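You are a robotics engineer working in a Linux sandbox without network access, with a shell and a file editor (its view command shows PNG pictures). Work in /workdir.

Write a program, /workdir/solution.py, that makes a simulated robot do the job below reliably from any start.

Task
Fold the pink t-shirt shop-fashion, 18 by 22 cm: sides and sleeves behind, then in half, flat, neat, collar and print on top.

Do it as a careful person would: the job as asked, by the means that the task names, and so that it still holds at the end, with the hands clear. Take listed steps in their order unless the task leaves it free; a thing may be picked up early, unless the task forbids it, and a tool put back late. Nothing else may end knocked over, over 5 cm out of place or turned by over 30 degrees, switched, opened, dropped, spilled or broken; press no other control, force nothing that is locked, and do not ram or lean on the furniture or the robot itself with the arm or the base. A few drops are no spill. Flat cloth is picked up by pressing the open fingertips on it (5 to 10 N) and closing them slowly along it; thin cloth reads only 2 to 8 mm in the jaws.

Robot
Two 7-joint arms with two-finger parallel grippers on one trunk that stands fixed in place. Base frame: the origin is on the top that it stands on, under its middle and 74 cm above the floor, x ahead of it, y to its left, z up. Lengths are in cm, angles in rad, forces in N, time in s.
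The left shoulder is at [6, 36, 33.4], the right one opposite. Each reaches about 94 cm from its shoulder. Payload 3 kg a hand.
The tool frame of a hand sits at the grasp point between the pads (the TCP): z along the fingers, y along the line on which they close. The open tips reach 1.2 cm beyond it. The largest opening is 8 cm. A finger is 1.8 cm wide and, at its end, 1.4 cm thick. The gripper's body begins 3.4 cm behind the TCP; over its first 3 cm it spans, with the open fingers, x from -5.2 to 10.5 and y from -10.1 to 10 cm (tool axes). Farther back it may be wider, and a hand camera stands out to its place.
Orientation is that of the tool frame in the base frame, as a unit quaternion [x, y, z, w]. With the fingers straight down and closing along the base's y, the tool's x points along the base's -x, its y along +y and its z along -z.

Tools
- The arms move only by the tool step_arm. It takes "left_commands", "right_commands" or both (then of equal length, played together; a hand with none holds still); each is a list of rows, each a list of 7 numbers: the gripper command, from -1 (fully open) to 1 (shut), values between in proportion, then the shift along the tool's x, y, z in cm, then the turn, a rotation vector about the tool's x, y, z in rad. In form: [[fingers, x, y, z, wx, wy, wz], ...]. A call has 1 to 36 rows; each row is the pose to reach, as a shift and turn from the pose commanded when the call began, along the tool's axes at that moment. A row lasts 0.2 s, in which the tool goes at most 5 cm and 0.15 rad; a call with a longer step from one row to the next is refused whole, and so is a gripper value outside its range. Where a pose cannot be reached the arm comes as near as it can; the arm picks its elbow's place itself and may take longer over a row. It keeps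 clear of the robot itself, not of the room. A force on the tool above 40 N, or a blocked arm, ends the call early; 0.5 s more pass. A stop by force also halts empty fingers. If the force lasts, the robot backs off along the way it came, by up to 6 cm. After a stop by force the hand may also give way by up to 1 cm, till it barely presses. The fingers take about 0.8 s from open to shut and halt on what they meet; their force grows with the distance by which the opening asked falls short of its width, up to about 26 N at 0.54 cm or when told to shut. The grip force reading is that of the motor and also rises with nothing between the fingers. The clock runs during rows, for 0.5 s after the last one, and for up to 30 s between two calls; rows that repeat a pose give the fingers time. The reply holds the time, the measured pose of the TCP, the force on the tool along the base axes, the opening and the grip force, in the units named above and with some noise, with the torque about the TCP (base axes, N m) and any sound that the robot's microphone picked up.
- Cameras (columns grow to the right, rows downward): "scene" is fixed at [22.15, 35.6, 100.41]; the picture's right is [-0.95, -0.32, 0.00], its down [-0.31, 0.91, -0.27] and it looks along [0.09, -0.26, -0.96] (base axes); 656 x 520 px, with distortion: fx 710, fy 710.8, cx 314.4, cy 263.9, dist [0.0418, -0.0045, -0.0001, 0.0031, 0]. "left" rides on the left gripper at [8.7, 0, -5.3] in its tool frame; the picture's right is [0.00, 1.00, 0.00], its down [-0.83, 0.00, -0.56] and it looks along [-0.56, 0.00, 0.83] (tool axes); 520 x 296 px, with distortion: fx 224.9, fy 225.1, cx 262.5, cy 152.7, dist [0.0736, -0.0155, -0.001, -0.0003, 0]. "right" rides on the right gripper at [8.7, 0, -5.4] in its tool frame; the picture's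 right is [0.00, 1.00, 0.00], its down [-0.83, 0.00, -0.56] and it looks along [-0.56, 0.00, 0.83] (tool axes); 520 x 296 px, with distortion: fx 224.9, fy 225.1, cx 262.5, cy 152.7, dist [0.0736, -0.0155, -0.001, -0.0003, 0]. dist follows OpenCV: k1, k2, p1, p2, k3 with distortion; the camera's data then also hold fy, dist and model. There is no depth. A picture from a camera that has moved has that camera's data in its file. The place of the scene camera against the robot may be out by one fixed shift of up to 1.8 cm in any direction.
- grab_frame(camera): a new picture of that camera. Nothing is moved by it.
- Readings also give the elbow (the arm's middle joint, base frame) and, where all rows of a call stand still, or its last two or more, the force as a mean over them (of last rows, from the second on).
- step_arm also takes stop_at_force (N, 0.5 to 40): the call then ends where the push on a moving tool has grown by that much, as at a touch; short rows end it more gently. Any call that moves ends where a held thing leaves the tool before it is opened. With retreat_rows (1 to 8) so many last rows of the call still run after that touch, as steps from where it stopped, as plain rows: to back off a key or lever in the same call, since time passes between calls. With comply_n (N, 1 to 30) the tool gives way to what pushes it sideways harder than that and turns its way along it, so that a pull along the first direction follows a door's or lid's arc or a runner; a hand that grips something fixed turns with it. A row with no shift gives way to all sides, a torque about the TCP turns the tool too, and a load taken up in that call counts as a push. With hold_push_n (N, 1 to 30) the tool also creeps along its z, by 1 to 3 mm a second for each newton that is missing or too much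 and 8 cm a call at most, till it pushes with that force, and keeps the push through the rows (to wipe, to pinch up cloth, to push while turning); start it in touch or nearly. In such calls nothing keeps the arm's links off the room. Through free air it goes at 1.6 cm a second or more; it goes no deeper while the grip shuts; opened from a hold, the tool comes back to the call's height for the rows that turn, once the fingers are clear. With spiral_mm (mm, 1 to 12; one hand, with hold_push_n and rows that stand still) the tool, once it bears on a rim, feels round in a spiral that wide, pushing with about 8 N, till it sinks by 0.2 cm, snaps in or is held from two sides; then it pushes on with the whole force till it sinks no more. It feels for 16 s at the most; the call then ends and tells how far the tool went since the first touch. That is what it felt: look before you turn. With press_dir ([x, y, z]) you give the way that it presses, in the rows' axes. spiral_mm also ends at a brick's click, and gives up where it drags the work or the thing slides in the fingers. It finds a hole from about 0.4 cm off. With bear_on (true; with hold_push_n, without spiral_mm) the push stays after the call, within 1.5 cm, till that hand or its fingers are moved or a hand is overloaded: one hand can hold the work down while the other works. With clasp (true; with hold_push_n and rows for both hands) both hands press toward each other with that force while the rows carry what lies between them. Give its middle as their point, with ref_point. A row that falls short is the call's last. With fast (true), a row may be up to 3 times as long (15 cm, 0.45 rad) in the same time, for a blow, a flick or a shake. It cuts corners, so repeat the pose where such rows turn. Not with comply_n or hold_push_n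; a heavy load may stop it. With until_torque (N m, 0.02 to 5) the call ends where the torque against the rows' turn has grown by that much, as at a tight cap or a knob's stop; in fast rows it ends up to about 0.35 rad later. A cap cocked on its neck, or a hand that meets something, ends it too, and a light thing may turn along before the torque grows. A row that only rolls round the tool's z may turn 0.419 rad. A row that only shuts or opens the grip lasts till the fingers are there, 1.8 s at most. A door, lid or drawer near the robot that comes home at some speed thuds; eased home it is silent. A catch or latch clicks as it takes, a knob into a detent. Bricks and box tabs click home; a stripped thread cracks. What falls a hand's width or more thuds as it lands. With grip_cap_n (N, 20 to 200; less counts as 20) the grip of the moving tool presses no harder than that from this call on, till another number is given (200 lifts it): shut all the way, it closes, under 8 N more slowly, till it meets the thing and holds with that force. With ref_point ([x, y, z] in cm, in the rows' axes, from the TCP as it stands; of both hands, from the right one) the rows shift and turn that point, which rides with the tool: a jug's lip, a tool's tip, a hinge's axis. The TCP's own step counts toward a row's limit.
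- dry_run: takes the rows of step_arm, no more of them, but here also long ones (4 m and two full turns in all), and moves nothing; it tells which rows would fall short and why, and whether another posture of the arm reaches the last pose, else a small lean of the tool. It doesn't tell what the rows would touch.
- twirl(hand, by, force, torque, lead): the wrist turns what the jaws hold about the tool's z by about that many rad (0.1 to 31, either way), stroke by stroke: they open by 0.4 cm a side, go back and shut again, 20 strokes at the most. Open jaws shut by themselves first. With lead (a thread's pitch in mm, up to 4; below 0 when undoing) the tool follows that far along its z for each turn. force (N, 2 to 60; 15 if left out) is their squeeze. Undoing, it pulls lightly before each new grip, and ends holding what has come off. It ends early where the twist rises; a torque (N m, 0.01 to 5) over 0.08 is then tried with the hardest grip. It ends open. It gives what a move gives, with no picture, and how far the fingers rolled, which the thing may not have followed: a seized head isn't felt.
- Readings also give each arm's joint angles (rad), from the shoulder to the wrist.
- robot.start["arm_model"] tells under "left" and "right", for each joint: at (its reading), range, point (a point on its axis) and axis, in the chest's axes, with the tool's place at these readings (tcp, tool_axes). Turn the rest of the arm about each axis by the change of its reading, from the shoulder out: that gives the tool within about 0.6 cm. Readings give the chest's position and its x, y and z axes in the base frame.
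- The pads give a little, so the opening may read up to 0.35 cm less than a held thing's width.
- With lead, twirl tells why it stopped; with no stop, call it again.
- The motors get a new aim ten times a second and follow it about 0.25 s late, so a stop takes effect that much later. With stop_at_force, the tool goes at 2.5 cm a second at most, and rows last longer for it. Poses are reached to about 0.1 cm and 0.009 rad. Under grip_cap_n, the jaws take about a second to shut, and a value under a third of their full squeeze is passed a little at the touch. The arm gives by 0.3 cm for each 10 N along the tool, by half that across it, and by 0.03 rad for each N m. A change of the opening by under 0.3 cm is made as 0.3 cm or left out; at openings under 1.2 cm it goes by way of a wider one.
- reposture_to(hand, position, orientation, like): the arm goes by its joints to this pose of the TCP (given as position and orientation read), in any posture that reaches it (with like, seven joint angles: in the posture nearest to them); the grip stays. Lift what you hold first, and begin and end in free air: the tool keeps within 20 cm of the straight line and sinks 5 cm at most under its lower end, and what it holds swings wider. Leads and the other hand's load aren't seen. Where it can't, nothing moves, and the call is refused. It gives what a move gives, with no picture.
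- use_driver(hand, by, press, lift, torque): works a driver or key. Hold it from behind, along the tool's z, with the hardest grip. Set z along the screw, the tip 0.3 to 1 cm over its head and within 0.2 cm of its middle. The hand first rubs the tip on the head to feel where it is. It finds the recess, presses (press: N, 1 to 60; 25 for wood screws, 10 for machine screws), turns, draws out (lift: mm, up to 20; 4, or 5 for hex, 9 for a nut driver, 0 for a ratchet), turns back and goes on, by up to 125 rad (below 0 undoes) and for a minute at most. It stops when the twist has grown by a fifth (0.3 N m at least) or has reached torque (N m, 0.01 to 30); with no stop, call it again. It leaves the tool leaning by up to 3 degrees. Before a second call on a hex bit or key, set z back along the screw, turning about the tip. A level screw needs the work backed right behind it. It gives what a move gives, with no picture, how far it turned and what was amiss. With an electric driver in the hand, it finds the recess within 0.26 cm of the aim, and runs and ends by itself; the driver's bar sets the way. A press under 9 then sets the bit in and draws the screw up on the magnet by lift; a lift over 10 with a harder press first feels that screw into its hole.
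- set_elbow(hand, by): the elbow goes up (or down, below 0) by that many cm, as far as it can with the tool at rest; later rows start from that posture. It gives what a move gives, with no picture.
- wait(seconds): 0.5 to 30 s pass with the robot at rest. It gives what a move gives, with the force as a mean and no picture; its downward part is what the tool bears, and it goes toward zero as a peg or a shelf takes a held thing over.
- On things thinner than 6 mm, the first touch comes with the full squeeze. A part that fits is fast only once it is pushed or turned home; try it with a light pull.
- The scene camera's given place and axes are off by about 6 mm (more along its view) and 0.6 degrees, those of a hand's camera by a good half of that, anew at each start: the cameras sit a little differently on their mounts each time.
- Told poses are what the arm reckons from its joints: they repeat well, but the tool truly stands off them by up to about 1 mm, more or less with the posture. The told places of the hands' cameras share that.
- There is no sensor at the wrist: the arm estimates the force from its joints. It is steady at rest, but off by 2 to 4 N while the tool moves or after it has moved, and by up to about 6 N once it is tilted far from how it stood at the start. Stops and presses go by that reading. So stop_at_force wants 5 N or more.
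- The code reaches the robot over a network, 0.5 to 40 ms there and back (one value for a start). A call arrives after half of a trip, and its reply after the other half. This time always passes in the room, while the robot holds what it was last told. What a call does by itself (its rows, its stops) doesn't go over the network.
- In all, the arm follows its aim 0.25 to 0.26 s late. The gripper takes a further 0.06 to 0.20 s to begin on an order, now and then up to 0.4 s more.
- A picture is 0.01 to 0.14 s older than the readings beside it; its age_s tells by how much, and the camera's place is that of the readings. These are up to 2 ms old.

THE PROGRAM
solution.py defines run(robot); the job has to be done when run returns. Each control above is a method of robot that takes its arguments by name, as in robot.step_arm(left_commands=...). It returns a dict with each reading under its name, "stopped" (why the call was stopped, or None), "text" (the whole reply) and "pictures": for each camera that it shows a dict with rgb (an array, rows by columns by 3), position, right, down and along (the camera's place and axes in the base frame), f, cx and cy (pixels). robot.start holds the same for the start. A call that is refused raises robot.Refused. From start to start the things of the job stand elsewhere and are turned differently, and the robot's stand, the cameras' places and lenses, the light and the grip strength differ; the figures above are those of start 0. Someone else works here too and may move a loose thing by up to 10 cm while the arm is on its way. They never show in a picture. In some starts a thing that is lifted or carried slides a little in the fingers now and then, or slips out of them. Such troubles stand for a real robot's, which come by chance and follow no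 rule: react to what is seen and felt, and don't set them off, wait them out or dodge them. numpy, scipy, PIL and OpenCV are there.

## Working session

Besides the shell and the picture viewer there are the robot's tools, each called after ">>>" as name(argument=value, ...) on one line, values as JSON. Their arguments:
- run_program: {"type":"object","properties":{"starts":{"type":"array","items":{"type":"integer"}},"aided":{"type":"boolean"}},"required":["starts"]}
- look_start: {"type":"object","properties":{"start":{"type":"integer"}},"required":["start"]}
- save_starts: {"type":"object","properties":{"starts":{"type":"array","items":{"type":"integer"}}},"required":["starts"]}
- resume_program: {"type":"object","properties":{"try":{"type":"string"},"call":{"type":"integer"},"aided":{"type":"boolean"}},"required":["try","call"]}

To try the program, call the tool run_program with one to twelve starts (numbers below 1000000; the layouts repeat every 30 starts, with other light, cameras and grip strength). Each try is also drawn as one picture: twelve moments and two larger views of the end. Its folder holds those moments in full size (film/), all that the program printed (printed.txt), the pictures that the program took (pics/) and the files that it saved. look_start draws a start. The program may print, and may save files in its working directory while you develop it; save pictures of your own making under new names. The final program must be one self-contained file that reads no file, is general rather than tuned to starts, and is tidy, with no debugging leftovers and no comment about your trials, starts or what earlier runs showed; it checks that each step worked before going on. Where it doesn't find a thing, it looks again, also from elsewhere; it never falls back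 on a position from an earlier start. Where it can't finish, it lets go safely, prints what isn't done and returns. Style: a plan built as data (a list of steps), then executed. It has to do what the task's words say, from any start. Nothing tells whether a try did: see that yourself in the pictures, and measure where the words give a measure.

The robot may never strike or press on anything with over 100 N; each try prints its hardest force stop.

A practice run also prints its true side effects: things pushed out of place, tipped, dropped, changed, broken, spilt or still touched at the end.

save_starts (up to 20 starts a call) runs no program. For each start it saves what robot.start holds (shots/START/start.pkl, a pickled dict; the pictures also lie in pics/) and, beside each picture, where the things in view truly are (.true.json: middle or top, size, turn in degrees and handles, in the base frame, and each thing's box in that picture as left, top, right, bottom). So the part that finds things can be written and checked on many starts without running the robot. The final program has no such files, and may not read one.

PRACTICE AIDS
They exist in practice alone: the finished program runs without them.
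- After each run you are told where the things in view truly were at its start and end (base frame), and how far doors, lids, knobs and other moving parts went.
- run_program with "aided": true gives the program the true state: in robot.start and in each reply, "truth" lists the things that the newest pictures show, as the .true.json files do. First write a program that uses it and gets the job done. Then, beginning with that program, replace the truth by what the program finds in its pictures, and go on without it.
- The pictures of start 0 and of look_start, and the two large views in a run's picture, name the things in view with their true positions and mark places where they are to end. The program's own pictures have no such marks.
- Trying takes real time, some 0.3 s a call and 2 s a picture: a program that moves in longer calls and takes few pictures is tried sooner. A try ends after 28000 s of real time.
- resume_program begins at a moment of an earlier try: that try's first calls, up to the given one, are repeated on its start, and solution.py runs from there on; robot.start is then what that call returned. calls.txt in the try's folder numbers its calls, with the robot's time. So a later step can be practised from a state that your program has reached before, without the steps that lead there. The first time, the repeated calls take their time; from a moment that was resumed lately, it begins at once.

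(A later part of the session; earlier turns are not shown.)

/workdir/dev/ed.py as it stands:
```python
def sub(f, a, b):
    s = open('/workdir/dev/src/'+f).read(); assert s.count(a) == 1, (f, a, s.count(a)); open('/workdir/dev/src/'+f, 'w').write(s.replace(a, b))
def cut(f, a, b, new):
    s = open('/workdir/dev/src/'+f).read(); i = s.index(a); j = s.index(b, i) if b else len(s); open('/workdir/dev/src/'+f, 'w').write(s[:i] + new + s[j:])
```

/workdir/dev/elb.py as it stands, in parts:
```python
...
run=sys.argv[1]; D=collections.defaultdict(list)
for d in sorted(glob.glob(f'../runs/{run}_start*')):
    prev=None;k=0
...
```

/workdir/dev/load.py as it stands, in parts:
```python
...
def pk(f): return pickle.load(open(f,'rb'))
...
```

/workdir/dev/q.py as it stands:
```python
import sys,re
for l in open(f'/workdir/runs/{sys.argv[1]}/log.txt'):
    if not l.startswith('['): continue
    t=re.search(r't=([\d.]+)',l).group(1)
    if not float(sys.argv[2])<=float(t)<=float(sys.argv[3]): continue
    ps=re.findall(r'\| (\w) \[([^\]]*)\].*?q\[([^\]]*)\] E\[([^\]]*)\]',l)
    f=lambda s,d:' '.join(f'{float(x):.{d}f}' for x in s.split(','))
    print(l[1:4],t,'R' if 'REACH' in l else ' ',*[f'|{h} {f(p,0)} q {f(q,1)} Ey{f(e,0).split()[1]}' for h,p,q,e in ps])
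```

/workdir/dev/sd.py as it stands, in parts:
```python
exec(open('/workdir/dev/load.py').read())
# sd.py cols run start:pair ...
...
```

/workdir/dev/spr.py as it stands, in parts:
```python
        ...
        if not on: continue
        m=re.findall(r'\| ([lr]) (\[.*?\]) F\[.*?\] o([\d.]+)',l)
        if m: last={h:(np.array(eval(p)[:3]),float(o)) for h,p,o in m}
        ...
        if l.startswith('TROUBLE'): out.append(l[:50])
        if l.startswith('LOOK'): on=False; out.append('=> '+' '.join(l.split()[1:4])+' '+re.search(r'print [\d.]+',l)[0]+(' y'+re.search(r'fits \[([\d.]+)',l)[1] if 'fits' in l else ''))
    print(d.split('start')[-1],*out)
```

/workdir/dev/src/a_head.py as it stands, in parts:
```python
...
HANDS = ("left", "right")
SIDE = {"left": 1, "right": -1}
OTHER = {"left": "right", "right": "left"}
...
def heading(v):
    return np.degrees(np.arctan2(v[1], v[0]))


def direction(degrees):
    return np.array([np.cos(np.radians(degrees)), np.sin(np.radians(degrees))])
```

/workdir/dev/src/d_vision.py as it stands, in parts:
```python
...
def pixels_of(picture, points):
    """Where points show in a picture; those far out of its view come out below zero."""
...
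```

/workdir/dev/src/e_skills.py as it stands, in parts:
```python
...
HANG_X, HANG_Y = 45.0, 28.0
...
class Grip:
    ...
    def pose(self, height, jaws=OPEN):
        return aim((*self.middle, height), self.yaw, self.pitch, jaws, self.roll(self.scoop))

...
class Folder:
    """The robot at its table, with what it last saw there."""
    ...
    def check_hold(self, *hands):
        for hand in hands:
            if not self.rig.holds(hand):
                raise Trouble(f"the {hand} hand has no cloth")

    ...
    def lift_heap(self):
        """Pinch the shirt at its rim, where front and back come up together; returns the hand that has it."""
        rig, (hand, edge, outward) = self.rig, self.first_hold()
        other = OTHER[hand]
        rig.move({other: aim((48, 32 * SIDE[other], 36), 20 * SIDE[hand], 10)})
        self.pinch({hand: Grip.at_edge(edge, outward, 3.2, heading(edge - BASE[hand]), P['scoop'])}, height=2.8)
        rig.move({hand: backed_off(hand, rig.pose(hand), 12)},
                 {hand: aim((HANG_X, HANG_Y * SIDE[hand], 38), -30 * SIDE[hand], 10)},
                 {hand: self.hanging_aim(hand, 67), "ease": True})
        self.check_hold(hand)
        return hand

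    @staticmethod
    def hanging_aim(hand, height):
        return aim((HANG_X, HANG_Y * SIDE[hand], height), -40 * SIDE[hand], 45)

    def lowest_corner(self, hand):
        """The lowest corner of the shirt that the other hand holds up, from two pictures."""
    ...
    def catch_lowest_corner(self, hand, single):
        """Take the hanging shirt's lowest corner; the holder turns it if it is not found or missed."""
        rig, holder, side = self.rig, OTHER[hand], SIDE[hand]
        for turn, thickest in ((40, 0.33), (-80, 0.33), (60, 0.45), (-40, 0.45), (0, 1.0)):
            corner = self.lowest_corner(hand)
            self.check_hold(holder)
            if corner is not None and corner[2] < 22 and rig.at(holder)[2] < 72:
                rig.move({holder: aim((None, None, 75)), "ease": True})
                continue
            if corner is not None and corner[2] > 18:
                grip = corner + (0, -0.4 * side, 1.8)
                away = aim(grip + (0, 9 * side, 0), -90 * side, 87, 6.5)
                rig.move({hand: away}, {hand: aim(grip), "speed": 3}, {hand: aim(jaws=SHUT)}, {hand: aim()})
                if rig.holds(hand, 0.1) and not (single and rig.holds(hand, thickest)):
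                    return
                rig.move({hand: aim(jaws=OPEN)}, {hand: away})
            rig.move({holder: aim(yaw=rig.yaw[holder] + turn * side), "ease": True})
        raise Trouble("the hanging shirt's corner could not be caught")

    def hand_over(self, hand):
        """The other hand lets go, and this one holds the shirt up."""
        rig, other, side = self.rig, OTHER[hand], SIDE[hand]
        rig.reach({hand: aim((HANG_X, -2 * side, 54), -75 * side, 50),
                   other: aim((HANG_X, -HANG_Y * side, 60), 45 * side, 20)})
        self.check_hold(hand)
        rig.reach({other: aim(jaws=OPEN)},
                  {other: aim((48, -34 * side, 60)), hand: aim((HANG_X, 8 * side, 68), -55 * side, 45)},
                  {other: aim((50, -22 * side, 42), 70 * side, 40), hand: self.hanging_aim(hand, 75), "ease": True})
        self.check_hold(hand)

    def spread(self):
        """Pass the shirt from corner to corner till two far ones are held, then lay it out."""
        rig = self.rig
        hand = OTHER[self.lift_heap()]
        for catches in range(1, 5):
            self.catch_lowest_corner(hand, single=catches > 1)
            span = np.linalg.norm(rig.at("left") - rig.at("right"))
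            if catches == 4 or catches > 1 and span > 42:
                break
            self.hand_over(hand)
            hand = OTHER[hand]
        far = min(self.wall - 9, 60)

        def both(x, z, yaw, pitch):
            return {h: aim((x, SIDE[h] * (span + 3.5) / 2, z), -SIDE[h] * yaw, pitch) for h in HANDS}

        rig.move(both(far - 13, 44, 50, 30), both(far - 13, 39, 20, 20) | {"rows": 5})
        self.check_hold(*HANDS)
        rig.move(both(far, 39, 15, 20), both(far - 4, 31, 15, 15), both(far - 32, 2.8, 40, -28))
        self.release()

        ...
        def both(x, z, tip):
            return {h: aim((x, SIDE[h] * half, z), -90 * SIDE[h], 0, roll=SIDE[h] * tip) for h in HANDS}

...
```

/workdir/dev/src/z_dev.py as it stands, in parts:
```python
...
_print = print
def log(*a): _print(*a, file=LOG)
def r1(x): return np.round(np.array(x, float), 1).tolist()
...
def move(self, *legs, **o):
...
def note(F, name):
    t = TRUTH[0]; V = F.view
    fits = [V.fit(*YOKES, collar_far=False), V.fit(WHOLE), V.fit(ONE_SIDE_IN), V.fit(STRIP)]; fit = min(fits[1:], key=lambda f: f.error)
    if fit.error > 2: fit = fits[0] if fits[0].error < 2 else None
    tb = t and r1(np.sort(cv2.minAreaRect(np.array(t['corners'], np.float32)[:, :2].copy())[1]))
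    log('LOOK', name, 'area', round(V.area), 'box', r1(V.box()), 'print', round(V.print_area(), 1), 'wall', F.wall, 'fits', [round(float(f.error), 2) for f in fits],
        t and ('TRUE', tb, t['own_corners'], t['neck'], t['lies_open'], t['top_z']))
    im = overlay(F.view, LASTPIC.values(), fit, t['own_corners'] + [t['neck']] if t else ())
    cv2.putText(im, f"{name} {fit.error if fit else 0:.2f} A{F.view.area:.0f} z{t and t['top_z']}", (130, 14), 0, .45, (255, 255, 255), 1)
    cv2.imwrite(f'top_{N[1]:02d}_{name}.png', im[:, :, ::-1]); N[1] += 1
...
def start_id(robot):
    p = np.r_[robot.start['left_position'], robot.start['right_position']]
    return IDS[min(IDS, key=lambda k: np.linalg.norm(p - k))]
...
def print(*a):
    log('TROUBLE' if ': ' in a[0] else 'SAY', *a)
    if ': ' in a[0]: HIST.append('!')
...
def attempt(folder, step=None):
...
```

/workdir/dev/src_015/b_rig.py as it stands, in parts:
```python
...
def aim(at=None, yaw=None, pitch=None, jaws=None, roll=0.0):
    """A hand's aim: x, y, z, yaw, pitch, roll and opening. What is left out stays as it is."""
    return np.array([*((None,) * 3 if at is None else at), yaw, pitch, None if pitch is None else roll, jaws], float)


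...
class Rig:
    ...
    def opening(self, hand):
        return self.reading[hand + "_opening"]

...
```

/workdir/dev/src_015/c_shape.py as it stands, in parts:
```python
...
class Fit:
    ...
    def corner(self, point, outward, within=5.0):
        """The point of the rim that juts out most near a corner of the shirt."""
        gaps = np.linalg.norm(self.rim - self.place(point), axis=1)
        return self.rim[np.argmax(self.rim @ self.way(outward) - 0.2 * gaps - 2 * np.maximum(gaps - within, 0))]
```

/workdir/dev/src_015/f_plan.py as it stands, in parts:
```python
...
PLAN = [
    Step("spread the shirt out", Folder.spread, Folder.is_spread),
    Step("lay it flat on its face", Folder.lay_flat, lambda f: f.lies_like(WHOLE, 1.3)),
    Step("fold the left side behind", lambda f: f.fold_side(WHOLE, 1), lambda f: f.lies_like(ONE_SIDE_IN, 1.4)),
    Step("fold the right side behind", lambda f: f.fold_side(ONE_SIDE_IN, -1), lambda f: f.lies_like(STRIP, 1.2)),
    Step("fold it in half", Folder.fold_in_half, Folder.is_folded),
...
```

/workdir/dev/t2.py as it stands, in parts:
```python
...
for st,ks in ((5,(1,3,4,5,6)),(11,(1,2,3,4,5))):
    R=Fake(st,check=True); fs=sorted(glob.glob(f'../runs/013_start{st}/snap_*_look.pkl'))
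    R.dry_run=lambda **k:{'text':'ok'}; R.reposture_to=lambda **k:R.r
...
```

View /workdir/dev/v.png

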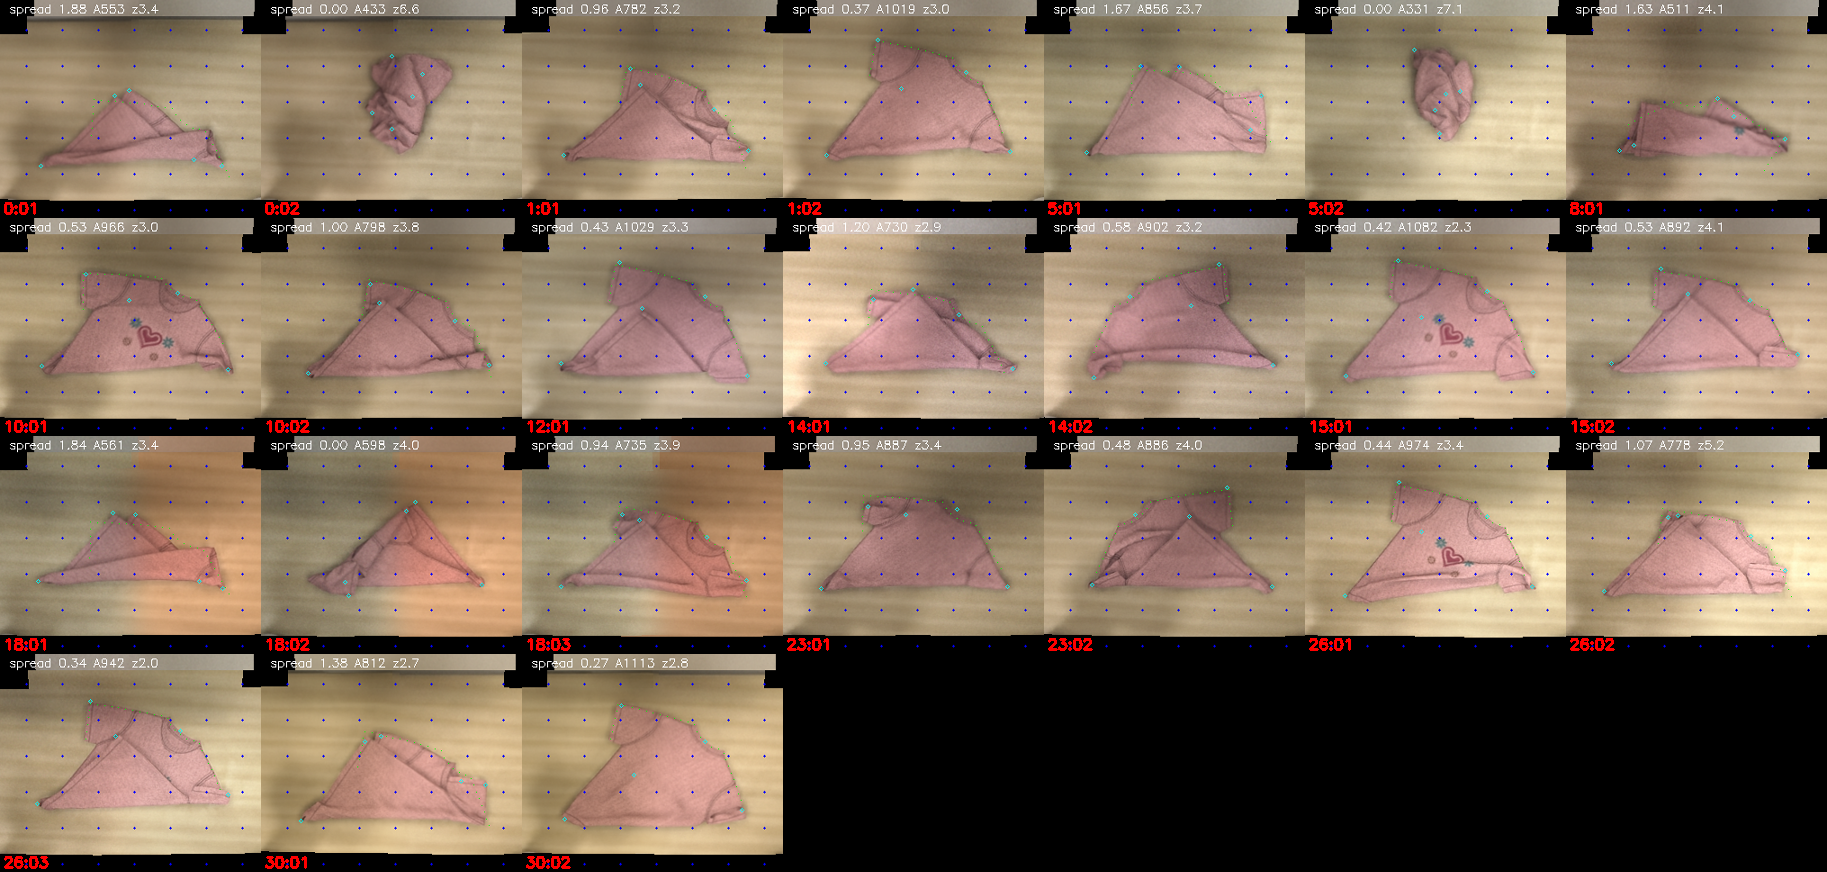

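```bash
cd /workdir/dev; cat load.py; cat > hp.py <<'E'
exec(open('/workdir/dev/load.py').read())
import re,sys
pts=[]; base=None
for run in sys.argv[1:]:
  for d in sorted(glob.glob(f'../runs/{run}_start*')):
    try: L=open(d+'/log.txt').read().split('\n'); x=pk(sorted(glob.glob(d+'/snap_*_look.pkl'))[0])
    except Exception: continue
    t=x.pop('truth')
    if not t: continue
    c=np.array(t['own_corners'])[:,:2]; o=c[1]; a=heading(c[2]-c[3]); R=np.array([direction(a),direction(a+90)])
    p=None
    for l in L:
        if l.startswith('[pinch]'):
            m=re.findall(r'\| ([lr]) (\[.*?\]) F\[.*?\] o([\d.]+)',l); m=min(m,key=lambda v:eval(v[1])[2]); p=np.array(eval(m[1])[:2]); op=m[2]
        if l.startswith('corner') or l.startswith('LOOK spread'): break
    res=[l for l in L if l.startswith('LOOK spread')]
    if p is None or not res: continue
    y=float(re.search(r'fits \[([\d.]+)',res[0])[1]) if 'fits' in res[0] else 9; pr=float(re.search(r'print ([\d.]+)',res[0])[1]); ar=float(re.search(r'area ([\d.]+)',res[0])[1])
    q=R@(p-o); pts.append((q,y,pr,ar)); print(run,d.split('start')[-1],q.round(1),round(a),op,y,pr,ar)
    if d.endswith('015_start13'): base=(x,o,R,c)
x,o,R,c=base; (h,p),=x.items()
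d='../runs/015_start13/'; f=sorted(glob.glob(d+'snap_*_close_view.pkl'))[0]; x=pk(f); x.pop('truth'); (h,p),=x.items()
g=np.stack(np.meshgrid(np.arange(-15,15,.04),np.arange(15,-15,-.04)),-1); w=g@R+o
px=pixels_of(p,np.dstack([w,np.full(w.shape[:2],3.)])).astype(np.float32); im=cv2.remap(p['rgb'],px[...,0],px[...,1],cv2.INTER_CUBIC)[:,:,::-1].copy()
P_=lambda q:(int((q[0]+15)/.04),int((15-q[1])/.04))
for q,y,pr,ar in pts: cv2.circle(im,P_(q),6,(0,0,255) if y>.9 else (255,0,0) if pr>5 else (0,200,0),-1)
for n,k in zip(['hemA','hemB','slvA','slvB'],c): cv2.putText(im,n,P_(R@(k-o)),0,.5,(0,0,0),1)
cv2.imwrite('v.png',im)
E
python hp.py 014 015 020; python q.py 020_start30 68 78; python q.py 020_start30 150 240 | grep -v "loo" | cut -c1-150
```

```text
import os,glob,pickle,time,sys; os.chdir('/workdir/dev')
for _f in sorted(glob.glob('src/[a-f]_*.py')): exec(open(_f).read())
def pk(f): return pickle.load(open(f,'rb'))
def sheet(ims,cols,name='v.png'):
    ims=list(ims)
    while len(ims)%cols: ims.append(0*ims[0])
    cv2.imwrite(name,np.vstack([np.hstack(ims[i:i+cols]) for i in range(0,len(ims),cols)])[:,:,::-1])
014 0 [-2.6 -6.3] 41 0.33 1.76 0.0 684.0
014 1 [-2.  -6.2] 48 0.71 1.39 0.0 987.0
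014 10 [-1.9 -6.1] 42 0.56 0.54 0.0 1100.0
014 11 [-1.6 -6.6] 31 0.46 0.51 0.0 914.0
014 2 [ 4. -6.] 13 0.79 1.83 0.0 1053.0
014 3 [-1.7 -6.8] 31 0.36 0.6 0.0 919.0
014 4 [-1.6 -6.7] 38 0.43 0.63 0.0 942.0
014 5 [ 1.9 -5. ] 26 0.43 0.47 0.0 876.0
014 6 [ 3.8 -5.9] 4 0.72 1.5 0.0 500.0
014 7 [-2.  -6.8] 33 0.32 0.51 0.0 874.0
014 8 [ 2.6 -5.8] 12 0.74 2.01 0.0 1049.0
014 9 [-1.4 -6.8] 18 0.7 0.44 0.0 1032.0
015 0 [-2.4 -6.7] 41 0.31 1.77 0.0 679.0
015 1 [-2.4 -6.2] 48 0.61 0.32 0.0 973.0
015 13 [ 3.1 -5.8] 2 0.75 0.48 0.0 1052.0
015 14 [ 4.8 -5.9] 0 0.74 6.06 0.0 248.0
015 15 [-1.7 -5.9] 48 0.27 0.44 0.0 1060.0
015 16 [-1.1 -6.4] 31 0.63 0.46 0.0 945.0
015 17 [-2.1 -6. ] 45 0.5 0.37 0.0 956.0
015 18 [-1.9 -6.1] 45 0.43 1.65 0.0 500.0
015 19 [-1.8 -6.4] 29 0.38 0.41 0.0 1034.0
015 2 [ 4.1 -6.1] 13 0.72 0.35 0.0 1082.0
015 21 [-0.9 -6.9] 31 0.42 0.3 0.0 1043.0
015 23 [-0.8 -7.1] 30 0.42 4.61 2.2 313.0
020 0 [-2.  -8.8] 41 0.51 1.88 0.0 553.0
020 1 [-1.8 -8.5] 48 0.54 0.96 0.0 782.0
020 10 [-5.3 -5.5] 42 0.5 0.53 29.2 966.0
020 12 [ 4.8 -6.2] 15 0.47 0.43 0.0 1029.0
020 14 [ 6.1 -2.5] 0 0.7 1.2 0.0 730.0
020 15 [-3.9 -4.4] 48 0.36 0.42 27.1 1082.0
020 18 [-1.6 -7.9] 45 0.45 1.84 0.0 561.0
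020 23 [ 2.3 -6.3] 30 0.4 0.95 0.0 887.0
020 26 [-5.4 -5.5] 31 0.38 0.44 23.4 974.0
020 30 [-0.8 -8.5] 41 0.45 1.38 0.0 812.0
020 5 [-3.  -6.5] 26 0.47 1.67 0.0 856.0
020 8 [-1.5 -8.5] 12 0.49 1.63 4.0 511.0
spr 69.5   |l 43 24 39 -20 20 0 q -0.1 -0.8 0.3 2.7 0.4 0.9 -0.3 Ey32 |r 43 -24 39 20 20 0 q -0.1 -0.8 0.4 2.7 0.4 0.9 -0.4 Ey-30
spr 72.9   |l 24 24 3 -40 -28 0 q -0.1 0.2 0.6 2.9 -0.4 0.6 0.2 Ey33 |r 24 -24 3 40 -28 0 q -0.2 0.2 0.7 2.9 -0.4 0.6 0.2 Ey-34
rel 74.8   |l 24 24 6 -40 -27 0 q -0.1 0.0 0.7 3.0 -0.1 0.6 0.0 Ey32 |r 24 -24 6 40 -28 0 q -0.3 0.0 0.9 3.0 -0.1 0.6 0.0 Ey-32
app 161.0   |l 53 1 13 -133 0 -5 q 0.1 0.5 0.6 2.0 -0.4 0.8 -1.4 Ey30 |r 34 -19 12 48 -30 5 q 0.6 0.1 0.0 2.6 -0.1 1.0 -0.2 Ey-30
pin 162.5   |l 52 2 2 -132 -0 -5 q 0.2 0.7 0.5 2.0 -0.5 0.6 -1.3 Ey28 |r 30 -22 2 47 -30 5 q 0.6 0.3 -0.0 2.7 -0.1 0.7 -0.2 Ey-27
pre 164.0   |l 51 2 2 -133 -0 -4 q 0.2 0.7 0.4 2.0 -0.6 0.6 -1.3 Ey28 |r 29 -22 2 48 -30 5 q 0.6 0.3 -0.0 2.7 -0.1 0.6 -0.2 Ey-27
pre 165.5   |l 51 2 2 -133 -0 -4 q 0.2 0.7 0.4 2.0 -0.6 0.6 -1.3 Ey28 |r 29 -22 2 48 -30 5 q 0.6 0.3 -0.0 2.7 -0.1 0.6 -0.2 Ey-27
pin 167.8   |l 50 3 1 -132 -0 -5 q 0.2 0.7 0.4 2.1 -0.6 0.6 -1.3 Ey28 |r 28 -21 2 47 -30 5 q 0.6 0.3 0.0 2.7 -0.1 0.6 -0.2 Ey-26
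lay 171.9   |l 27 17 42 -90 -0 -20 q 0.0 -0.8 0.4 2.4 0.4 1.8 -1.3 Ey33 |r 27 -17 42 90 -0 20 q 0.7 -0.7 -0.1 2.4 0.1 1.7 -0.9 Ey-46
lay 175.7   |l 49 17 3 -90 0 -1 q -0.1 0.5 0.4 2.4 -0.5 0.3 -0.7 Ey34 |r 50 -17 3 90 0 -0 q 0.6 0.4 -0.1 2.4 0.2 0.3 -1.3 Ey-26
rel 178.6   |l 52 17 21 -90 0 -0 q -0.3 0.0 0.7 2.4 -0.0 0.7 -1.1 Ey33 |r 52 -17 21 90 0 -0 q 0.6 0.0 -0.2 2.4 0.0 0.7 -1.2 Ey-32
app 190.7   |l 46 23 13 -3 -0 -5 q 0.4 0.0 -0.1 2.7 0.2 0.4 0.1 Ey33 |r 16 18 13 -3 0 -5 q 0.9 0.4 0.5 2.2 -0.3 0.7 1.6 Ey-19
pin 192.2   |l 46 23 2 -3 0 -5 q 0.4 0.4 0.0 2.6 0.5 0.2 -0.2 Ey29 |r 16 16 2 -3 -0 -5 q 1.0 0.6 0.4 2.2 -0.4 0.5 1.8 Ey-14
pre 193.8   |l 46 23 2 -3 0 -5 q 0.4 0.4 0.0 2.6 0.5 0.1 -0.2 Ey29 |r 16 16 2 -3 -0 -5 q 1.0 0.6 0.4 2.2 -0.5 0.5 1.8 Ey-14
pin 195.5   |l 46 21 1 -3 0 -5 q 0.4 0.4 0.0 2.6 0.5 0.1 -0.1 Ey28 |r 16 15 2 -3 0 -5 q 1.0 0.6 0.3 2.2 -0.5 0.5 1.8 Ey-14
fol 198.1   |l 45 -2 3 -3 0 -5 q 0.8 0.5 -0.0 2.3 0.2 0.3 0.5 Ey20 |r 15 7 3 -3 -0 -5 q 0.9 0.4 0.3 2.5 -0.5 0.4 1.8 Ey-18
rel 201.6   |l 45 -4 21 -3 0 -0 q 0.9 0.2 -0.1 2.2 0.0 0.8 0.7 Ey26 |r 15 5 21 -3 -0 -0 q 0.8 -0.2 0.6 2.6 0.2 0.7 1.3 Ey-32
app 210.7   |l 17 -12 13 6 -10 4 q 1.1 0.2 0.2 2.3 0.2 0.7 1.3 Ey22 |r 44 -23 13 -4 -0 5 q 0.5 -0.0 -0.2 2.8 0.2 0.4 0.2 Ey-34
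pin 212.2   |l 16 -11 2 6 -10 5 q 1.2 0.5 0.2 2.4 0.2 0.4 1.2 Ey15 |r 44 -22 2 -4 0 5 q 0.4 0.4 0.1 2.7 0.6 0.1 -0.1 Ey-28
pre 213.7   |l 16 -11 2 6 -10 5 q 1.2 0.5 0.2 2.4 0.2 0.4 1.2 Ey15 |r 44 -22 2 -4 0 4 q 0.4 0.4 0.1 2.6 0.6 0.1 -0.1 Ey-28
pre 215.3   |l 16 -11 2 6 -10 5 q 1.2 0.5 0.2 2.4 0.2 0.4 1.2 Ey15 |r 44 -22 1 -4 0 5 q 0.4 0.4 0.1 2.6 0.6 0.1 -0.1 Ey-28
pin 217.0   |l 16 -9 2 6 -10 5 q 1.2 0.5 0.2 2.4 0.2 0.4 1.2 Ey16 |r 44 -20 1 -4 0 5 q 0.4 0.4 0.1 2.6 0.6 0.1 -0.1 Ey-28
fol 219.7   |l 16 -5 2 6 -10 5 q 1.1 0.4 0.2 2.5 0.2 0.4 1.2 Ey18 |r 45 2 3 -4 0 5 q 0.8 0.5 -0.0 2.2 0.2 0.3 0.6 Ey-19
rel 222.1 R |l 18 -3 16 6 -10 2 q 1.0 -0.1 0.2 2.7 0.3 0.7 1.1 Ey30 |r 45 4 18 -4 0 1 q 1.0 0.2 -0.2 2.2 0.1 0.7 0.8 Ey-24
app 235.6   |l 55 15 31 -89 -1 -2 q -0.5 -0.0 0.9 2.1 0.0 1.1 -1.1 Ey33 |r 53 -15 31 81 -1 5 q 0.5 -0.0 -0.1 2.1 0.0 1.1 -1.0 Ey-33
let 239.1   |l 48 32 36 0 -0 -0 q -0.7 -0.5 0.7 2.4 0.4 1.2 -0.2 Ey24 |r 48 -32 36 -0 -0 -0 q 0.2 -0.4 -0.1 2.4 -0.1 1.1 0.1 Ey-38
```

View /workdir/dev/v.png

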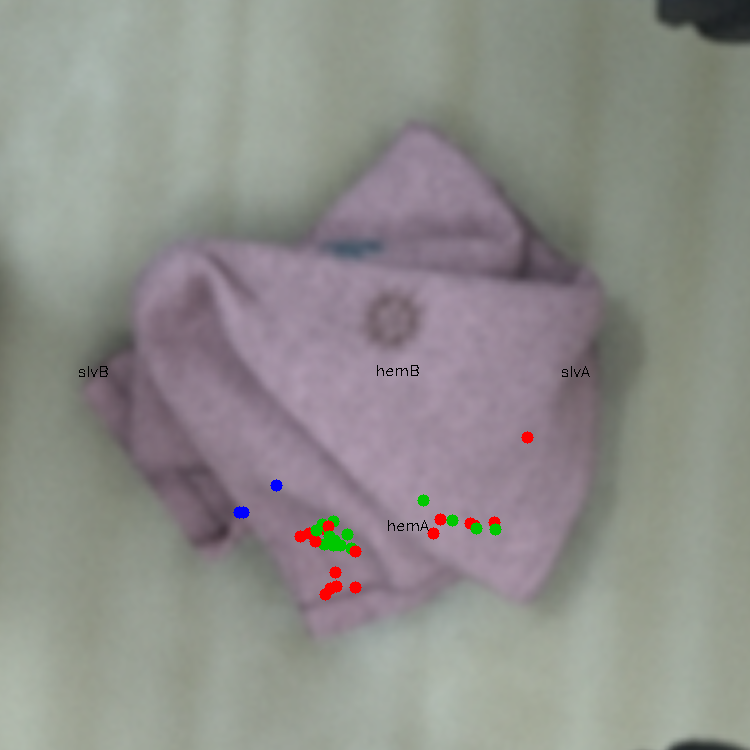

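View /workdir/runs/020_start30/film.png

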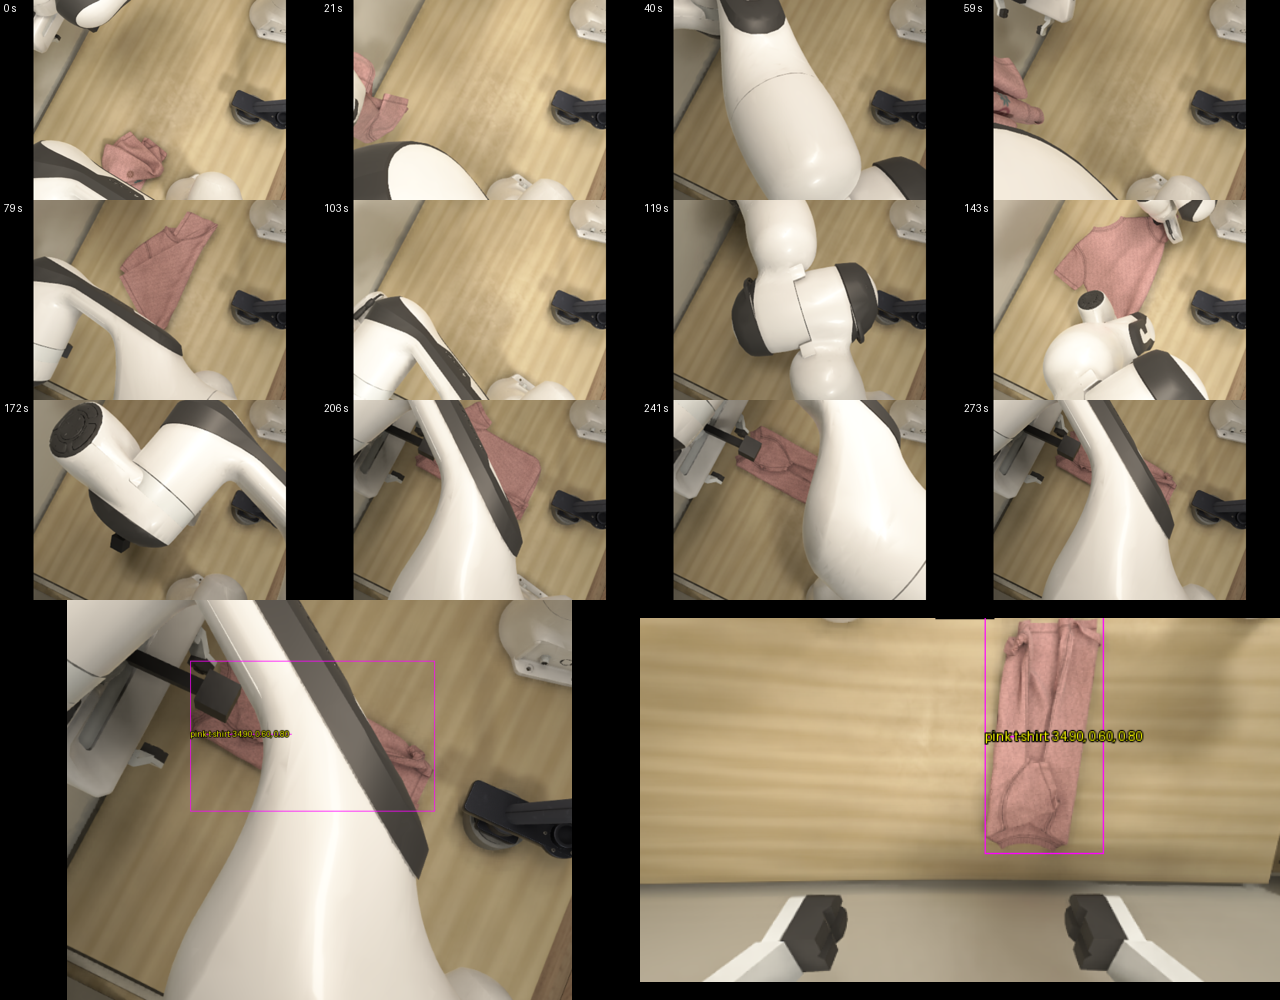

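```bash
cd /workdir/dev; cp -r src src_020; python - <<'E'
from ed import *
sub('e_skills.py', 'self.hanging_aim(hand, 67), "ease"', 'self.hanging_aim(hand), "ease"')
sub('e_skills.py', 'self.hanging_aim(hand, 75)', 'self.hanging_aim(hand)')
sub('e_skills.py', """hanging_aim(hand, height):
        return aim((HANG_X, HANG_Y * SIDE[hand], height)""", """hanging_aim(hand):
        return aim((HANG_X, HANG_Y * SIDE[hand], 75)""")
cut('e_skills.py', "            if corner is not None and corner[2] < 22", "            if corner is not None and corner[2] > 18", "")
sub('e_skills.py', "            corner = self.lowest_corner(hand)\n", "            corner = self.lowest_corner(hand)\n")
sub('e_skills.py', """        rig.move(both(far - 13, 44, 50, 30), both(far - 13, 39, 20, 20) | {"rows": 5})
        self.check_hold(*HANDS)
""", """        rig.move(both(far - 14, 48, 50, 30), both(far - 14, 48, 20, 20))
        self.shake_out()
        self.check_hold(*HANDS)
""")
sub('e_skills.py', "both(far - 32, 2.8, 40, -28))", "both(max(far - 32, 27), 2.8, 40, -28))")
sub('e_skills.py', "rig.move(both(far, 39, 15, 20),", 'rig.move(both(far - 13, 39, 20, 20) | {"rows": 5}, both(far, 39, 15, 20),')
E
cat > src/zz_exp.py <<'E'


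def measure(F, tag):
    rig = F.rig; r = rig.robot.grab_frame(camera='left'); t = ([t for t in r.get('truth', []) if 'shirt' in t['name']] + [None])[0]
    if not t: r = rig.robot.grab_frame(camera='right'); t = ([t for t in r.get('truth', []) if 'shirt' in t['name']] + [None])[0]
    log('M', tag, rig.reading['time_s'], [r1(rig.at(h)) for h in HANDS], t and t['own_corners'] + [t['neck']], [rig.opening(h) for h in HANDS])
def shake(F, hands, kind):
    rig = F.rig; p = {h: rig.pose(h) for h in hands}
    def at(dx=0, dy=0, dz=0, rows=1): return {h: p[h] + (dx, dy * SIDE[h], dz, 0, 0, 0, 0) for h in hands} | {'speed': 14.5, 'rows': rows}
    legs = {'swing': [at(-6)] + [at(6, rows=2), at(-8, rows=2)] * 3,
            'bounce': [at(dz=6)] + [at(dz=-7), at(dz=7)] * 5,
            'jerk': [at(dz=6)] + [at(dz=-8), at(dz=-8), at(dz=6), at(dz=6)] * 3,
            'snap': [at(dy=-12, dz=-3), at(dy=-12, dz=-3), at(dz=3), at(dz=3)] * 3}[kind]
    rig.move(*legs, at(), at(rows=6), fast=True)
IT = [0]; SID = [0]
def shake_out(F):
    measure(F, 'taut'); kinds = ['swing', 'bounce', 'snap', 'jerk']; k = (SID[0] + IT[0]) % 4
    for kind in (kinds * 2)[k:k + 2]: shake(F, HANDS, kind); measure(F, kind)
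Folder.shake_out = shake_out
_clc = Folder.catch_lowest_corner
def clc(F, hand, single):
    if SID[0] % 3:
        h = OTHER[hand]; kind = ('bounce', 'jerk')[SID[0] % 3 - 1]
        F.rig.move({h: aim((None, None, 68))}, {h: aim(), 'rows': 3}); measure(F, 'hang'); shake(F, [h], kind); measure(F, 'h' + kind); F.rig.move({h: F.hanging_aim(h), 'ease': True})
    _clc(F, hand, single)
Folder.catch_lowest_corner = clc
Folder.yoke = lambda F: None
def run(robot):
    SID[0] = start_id(robot); F = Folder(robot); attempt(F)
    try:
        while F.rig.reading['time_s'] < 175: attempt(F, PLAN[0]); IT[0] += 1
    except Exception as e: log('CRASH', traceback.format_exc()); _print('CRASH', repr(e)[:80])
    _print(*HIST)
E
sh mk.sh; grep -n "corner = self.lowest" -A8 src/e_skills.py
```

```text
196:            corner = self.lowest_corner(hand)
197-            self.check_hold(holder)
198-            if corner is not None and corner[2] > 18:
199-                grip = corner + (0, -0.4 * side, 1.8)
200-                away = aim(grip + (0, 9 * side, 0), -90 * side, 87, 6.5)
201-                rig.move({hand: away}, {hand: aim(grip), "speed": 3}, {hand: aim(jaws=SHUT)}, {hand: aim()})
202-                if rig.holds(hand, 0.1) and not (single and rig.holds(hand, thickest)):
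203-                    return
204-                rig.move({hand: aim(jaws=OPEN)}, {hand: away})
```

>>> run_program(starts=[0,1,2,3,4,5,8,7,18,9,10,11], aided=true)

```text
start 0: the program ran to its end; ended at 185 s after 103 calls; force stops 0; side effects: none; picture: runs/021_start0/film.png
truly, at the start (base frame, cm): pink t-shirt middle [28.0, 33.8, 2.2], its own corners (two of the hem, then the upper outer ends) [[31.8, 29.7, 0.3], [27.3, 34.0, 0.2], [32.9, 38.8, 0.1], [18.4, 26.1, 0.2]], the middle of its top edge [23.3, 37.1, 0.2], 22% lying open; gear clock leaflet middle [50.3, 76.5, 9.3], turned -90.0 degrees
truly, at the end (base frame, cm): pink t-shirt middle [35.0, 0.3, 0.6], its own corners (two of the hem, then the upper outer ends) [[39.3, 5.1, 0.2], [24.0, 26.1, 0.4], [56.0, 12.4, 0.4], [24.9, -25.7, 0.3]], the middle of its top edge [47.6, -12.3, 0.2], 74% lying open
spread spread

start 1: the program ran to its end; ended at 218 s after 120 calls; force stops 0; side effects: none; picture: runs/021_start1/film.png
truly, at the start (base frame, cm): pink t-shirt middle [29.2, 36.5, 2.2], its own corners (two of the hem, then the upper outer ends) [[33.5, 32.9, 0.3], [28.5, 36.6, 0.2], [33.5, 42.1, 0.1], [20.7, 27.7, 0.2]], the middle of its top edge [24.1, 39.2, 0.2], 22% lying open
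truly, at the end (base frame, cm): pink t-shirt middle [32.8, -2.7, 0.9], its own corners (two of the hem, then the upper outer ends) [[27.7, 25.8, 2.2], [45.0, 3.8, 1.3], [23.3, -24.7, 0.2], [35.1, -4.6, 0.1]], the middle of its top edge [41.2, -17.0, 0.8], 43% lying open
spread spread

start 2: the program ran to its end; ended at 197 s after 107 calls; force stops 0; side effects: none; picture: runs/021_start2/film.png
truly, at the start (base frame, cm): pink t-shirt middle [32.2, 25.9, 2.2], its own corners (two of the hem, then the upper outer ends) [[33.6, 20.5, 0.3], [31.7, 26.4, 0.2], [38.9, 27.9, 0.1], [20.1, 23.7, 0.2]], the middle of its top edge [29.7, 31.1, 0.2], 22% lying open
truly, at the end (base frame, cm): pink t-shirt middle [34.4, -1.7, 1.1], its own corners (two of the hem, then the upper outer ends) [[26.6, 25.5, 1.4], [45.8, 7.0, 0.5], [27.6, -25.6, 1.5], [51.8, 4.1, 0.8]], the middle of its top edge [35.6, -16.8, 0.7], 44% lying open
spread

start 3: the program ran to its end; ended at 236 s after 126 calls; force stops 0; side effects: none; picture: runs/021_start3/film.png
truly, at the start (base frame, cm): pink t-shirt middle [35.5, 28.7, 2.2], its own corners (two of the hem, then the upper outer ends) [[38.5, 24.0, 0.3], [34.9, 29.0, 0.2], [41.2, 32.8, 0.1], [24.7, 22.8, 0.2]], the middle of its top edge [31.4, 32.8, 0.2], 22% lying open; gear clock leaflet middle [60.4, 71.5, 9.3], turned -90.0 degrees
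truly, at the end (base frame, cm): pink t-shirt middle [35.9, 0.1, 0.5], its own corners (two of the hem, then the upper outer ends) [[28.5, -26.1, 2.9], [47.2, -3.9, 0.6], [30.5, 26.3, 1.1], [55.1, -11.2, 0.4]], the middle of its top edge [45.4, 13.5, 0.2], 61% lying open
spread spread spread

start 4: the program ran to its end; ended at 235 s after 137 calls; force stops 0; side effects: none; picture: runs/021_start4/film.png
truly, at the start (base frame, cm): pink t-shirt middle [33.5, 23.7, 2.2], its own corners (two of the hem, then the upper outer ends) [[37.1, 19.4, 0.3], [32.9, 24.0, 0.2], [38.7, 28.5, 0.1], [23.5, 16.6, 0.2]], the middle of its top edge [29.0, 27.3, 0.2], 22% lying open; gear clock leaflet middle [60.3, 71.5, 9.3], turned -90.0 degrees
truly, at the end (base frame, cm): pink t-shirt middle [43.9, -0.6, 2.4], its own corners (two of the hem, then the upper outer ends) [[35.3, -5.9, 0.2], [29.6, -0.2, 0.2], [42.8, -10.9, 0.1], [57.0, 10.0, 0.2]], the middle of its top edge [42.9, 5.6, 0.1], 26% lying open
spread ! spread

start 5: the program ran to its end; ended at 204 s after 114 calls; force stops 0; side effects: none; picture: runs/021_start5/film.png
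truly, at the start (base frame, cm): pink t-shirt middle [25.8, 23.6, 2.2], its own corners (two of the hem, then the upper outer ends) [[28.3, 18.6, 0.3], [25.2, 24.0, 0.2], [31.9, 27.1, 0.1], [14.5, 18.8, 0.2]], the middle of its top edge [22.2, 28.1, 0.2], 22% lying open; gear clock leaflet middle [55.4, 71.5, 9.3], turned -90.0 degrees
truly, at the end (base frame, cm): pink t-shirt middle [34.0, -3.6, 0.8], its own corners (two of the hem, then the upper outer ends) [[46.5, 3.2, 1.7], [26.2, 23.4, 0.2], [47.1, 4.1, 0.1], [30.2, -27.9, 0.3]], the middle of its top edge [39.9, -18.5, 0.2], 52% lying open
spread spread

start 8: the program ran to its end; ended at 217 s after 122 calls; force stops 0; side effects: none; picture: runs/021_start8/film.png
truly, at the start (base frame, cm): pink t-shirt middle [29.0, 20.4, 2.2], its own corners (two of the hem, then the upper outer ends) [[30.4, 15.0, 0.3], [28.6, 20.9, 0.2], [35.8, 22.4, 0.1], [16.9, 18.3, 0.2]], the middle of its top edge [26.5, 25.6, 0.2], 22% lying open; gear clock leaflet middle [55.4, 71.5, 9.3], turned -90.0 degrees
truly, at the end (base frame, cm): pink t-shirt middle [35.7, 0.2, 0.6], its own corners (two of the hem, then the upper outer ends) [[41.1, 5.4, 0.2], [25.1, 26.2, 0.3], [57.1, 11.6, 0.5], [24.6, -25.4, 0.8]], the middle of its top edge [47.8, -12.7, 0.2], 73% lying open
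spread spread

start 7: the program ran to its end; ended at 234 s after 127 calls; force stops 0; side effects: none; picture: runs/021_start7/film.png
truly, at the start (base frame, cm): pink t-shirt middle [33.1, 37.7, 2.2], its own corners (two of the hem, then the upper outer ends) [[36.2, 33.0, 0.3], [32.4, 38.0, 0.2], [38.6, 41.9, 0.1], [22.4, 31.4, 0.1]], the middle of its top edge [28.9, 41.6, 0.2], 22% lying open; gear clock leaflet middle [60.3, 76.5, 9.3], turned -90.0 degrees
truly, at the end (base frame, cm): pink t-shirt middle [36.5, 1.1, 0.8], its own corners (two of the hem, then the upper outer ends) [[46.4, 4.0, 2.7], [27.2, 26.5, 3.1], [55.0, 10.8, 0.8], [30.5, -22.8, 0.1]], the middle of its top edge [46.9, -10.0, 0.3], 58% lying open
spread ! spread spread

start 18: the program ran to its end; ended at 230 s after 118 calls; force stops 0; side effects: none; picture: runs/021_start18/film.png
truly, at the start (base frame, cm): pink t-shirt middle [29.6, 32.8, 2.2], its own corners (two of the hem, then the upper outer ends) [[33.6, 28.9, 0.3], [28.9, 32.9, 0.2], [34.1, 38.1, 0.1], [20.5, 24.4, 0.2]], the middle of its top edge [24.6, 35.7, 0.2], 22% lying open; gear clock leaflet middle [60.3, 76.5, 9.3], turned -90.0 degrees
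truly, at the end (base frame, cm): pink t-shirt middle [34.7, -0.6, 0.8], its own corners (two of the hem, then the upper outer ends) [[44.7, 7.3, 0.2], [25.8, 25.9, 0.2], [51.9, 8.2, 0.1], [28.8, -24.8, 0.5]], the middle of its top edge [42.4, -15.2, 0.2], 58% lying open
spread spread

start 9: the program ran to its end; ended at 207 s after 112 calls; force stops 0; side effects: none; picture: runs/021_start9/film.png
truly, at the start (base frame, cm): pink t-shirt middle [37.9, 26.1, 2.2], its own corners (two of the hem, then the upper outer ends) [[39.8, 20.8, 0.3], [37.4, 26.5, 0.2], [44.4, 28.8, 0.1], [26.1, 22.8, 0.1]], the middle of its top edge [34.9, 31.0, 0.2], 22% lying open; gear clock leaflet middle [60.4, 76.5, 9.3], turned -90.0 degrees
truly, at the end (base frame, cm): pink t-shirt middle [34.8, -1.3, 0.8], its own corners (two of the hem, then the upper outer ends) [[47.0, 7.6, 2.8], [25.9, 25.6, 0.4], [48.3, 6.3, 0.1], [35.2, -24.0, 0.1]], the middle of its top edge [40.8, -16.6, 0.2], 53% lying open
spread spread

start 10: the program ran to its end; ended at 181 s after 101 calls; force stops 0; side effects: none; picture: runs/021_start10/film.png
truly, at the start (base frame, cm): pink t-shirt middle [28.5, 25.3, 2.2], its own corners (two of the hem, then the upper outer ends) [[32.3, 21.3, 0.3], [27.8, 25.5, 0.2], [33.3, 30.4, 0.1], [19.0, 17.4, 0.1]], the middle of its top edge [23.7, 28.5, 0.2], 22% lying open; gear clock leaflet middle [55.3, 71.5, 9.3], turned -90.0 degrees
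truly, at the end (base frame, cm): pink t-shirt middle [35.2, -1.6, 0.7], its own corners (two of the hem, then the upper outer ends) [[47.8, 5.2, 0.7], [26.1, 25.3, 0.6], [55.2, 5.7, 0.5], [29.8, -26.0, 0.3]], the middle of its top edge [41.3, -16.7, 0.2], 58% lying open
spread spread

start 11: the program ran to its end; ended at 233 s after 133 calls; force stops 0; side effects: none; picture: runs/021_start11/film.png
truly, at the start (base frame, cm): pink t-shirt middle [35.2, 29.7, 2.2], its own corners (two of the hem, then the upper outer ends) [[38.1, 25.0, 0.3], [34.6, 30.1, 0.2], [40.9, 33.8, 0.1], [24.3, 23.9, 0.2]], the middle of its top edge [31.1, 33.8, 0.2], 22% lying open; gear clock leaflet middle [60.3, 71.5, 9.3], turned -90.0 degrees
truly, at the end (base frame, cm): pink t-shirt middle [36.3, -1.0, 0.8], its own corners (two of the hem, then the upper outer ends) [[49.4, 2.1, 0.6], [27.8, 21.5, 0.2], [53.3, 11.1, 0.9], [29.0, -26.1, 2.0]], the middle of its top edge [44.4, -13.4, 0.2], 55% lying open
! spread spread spread
```

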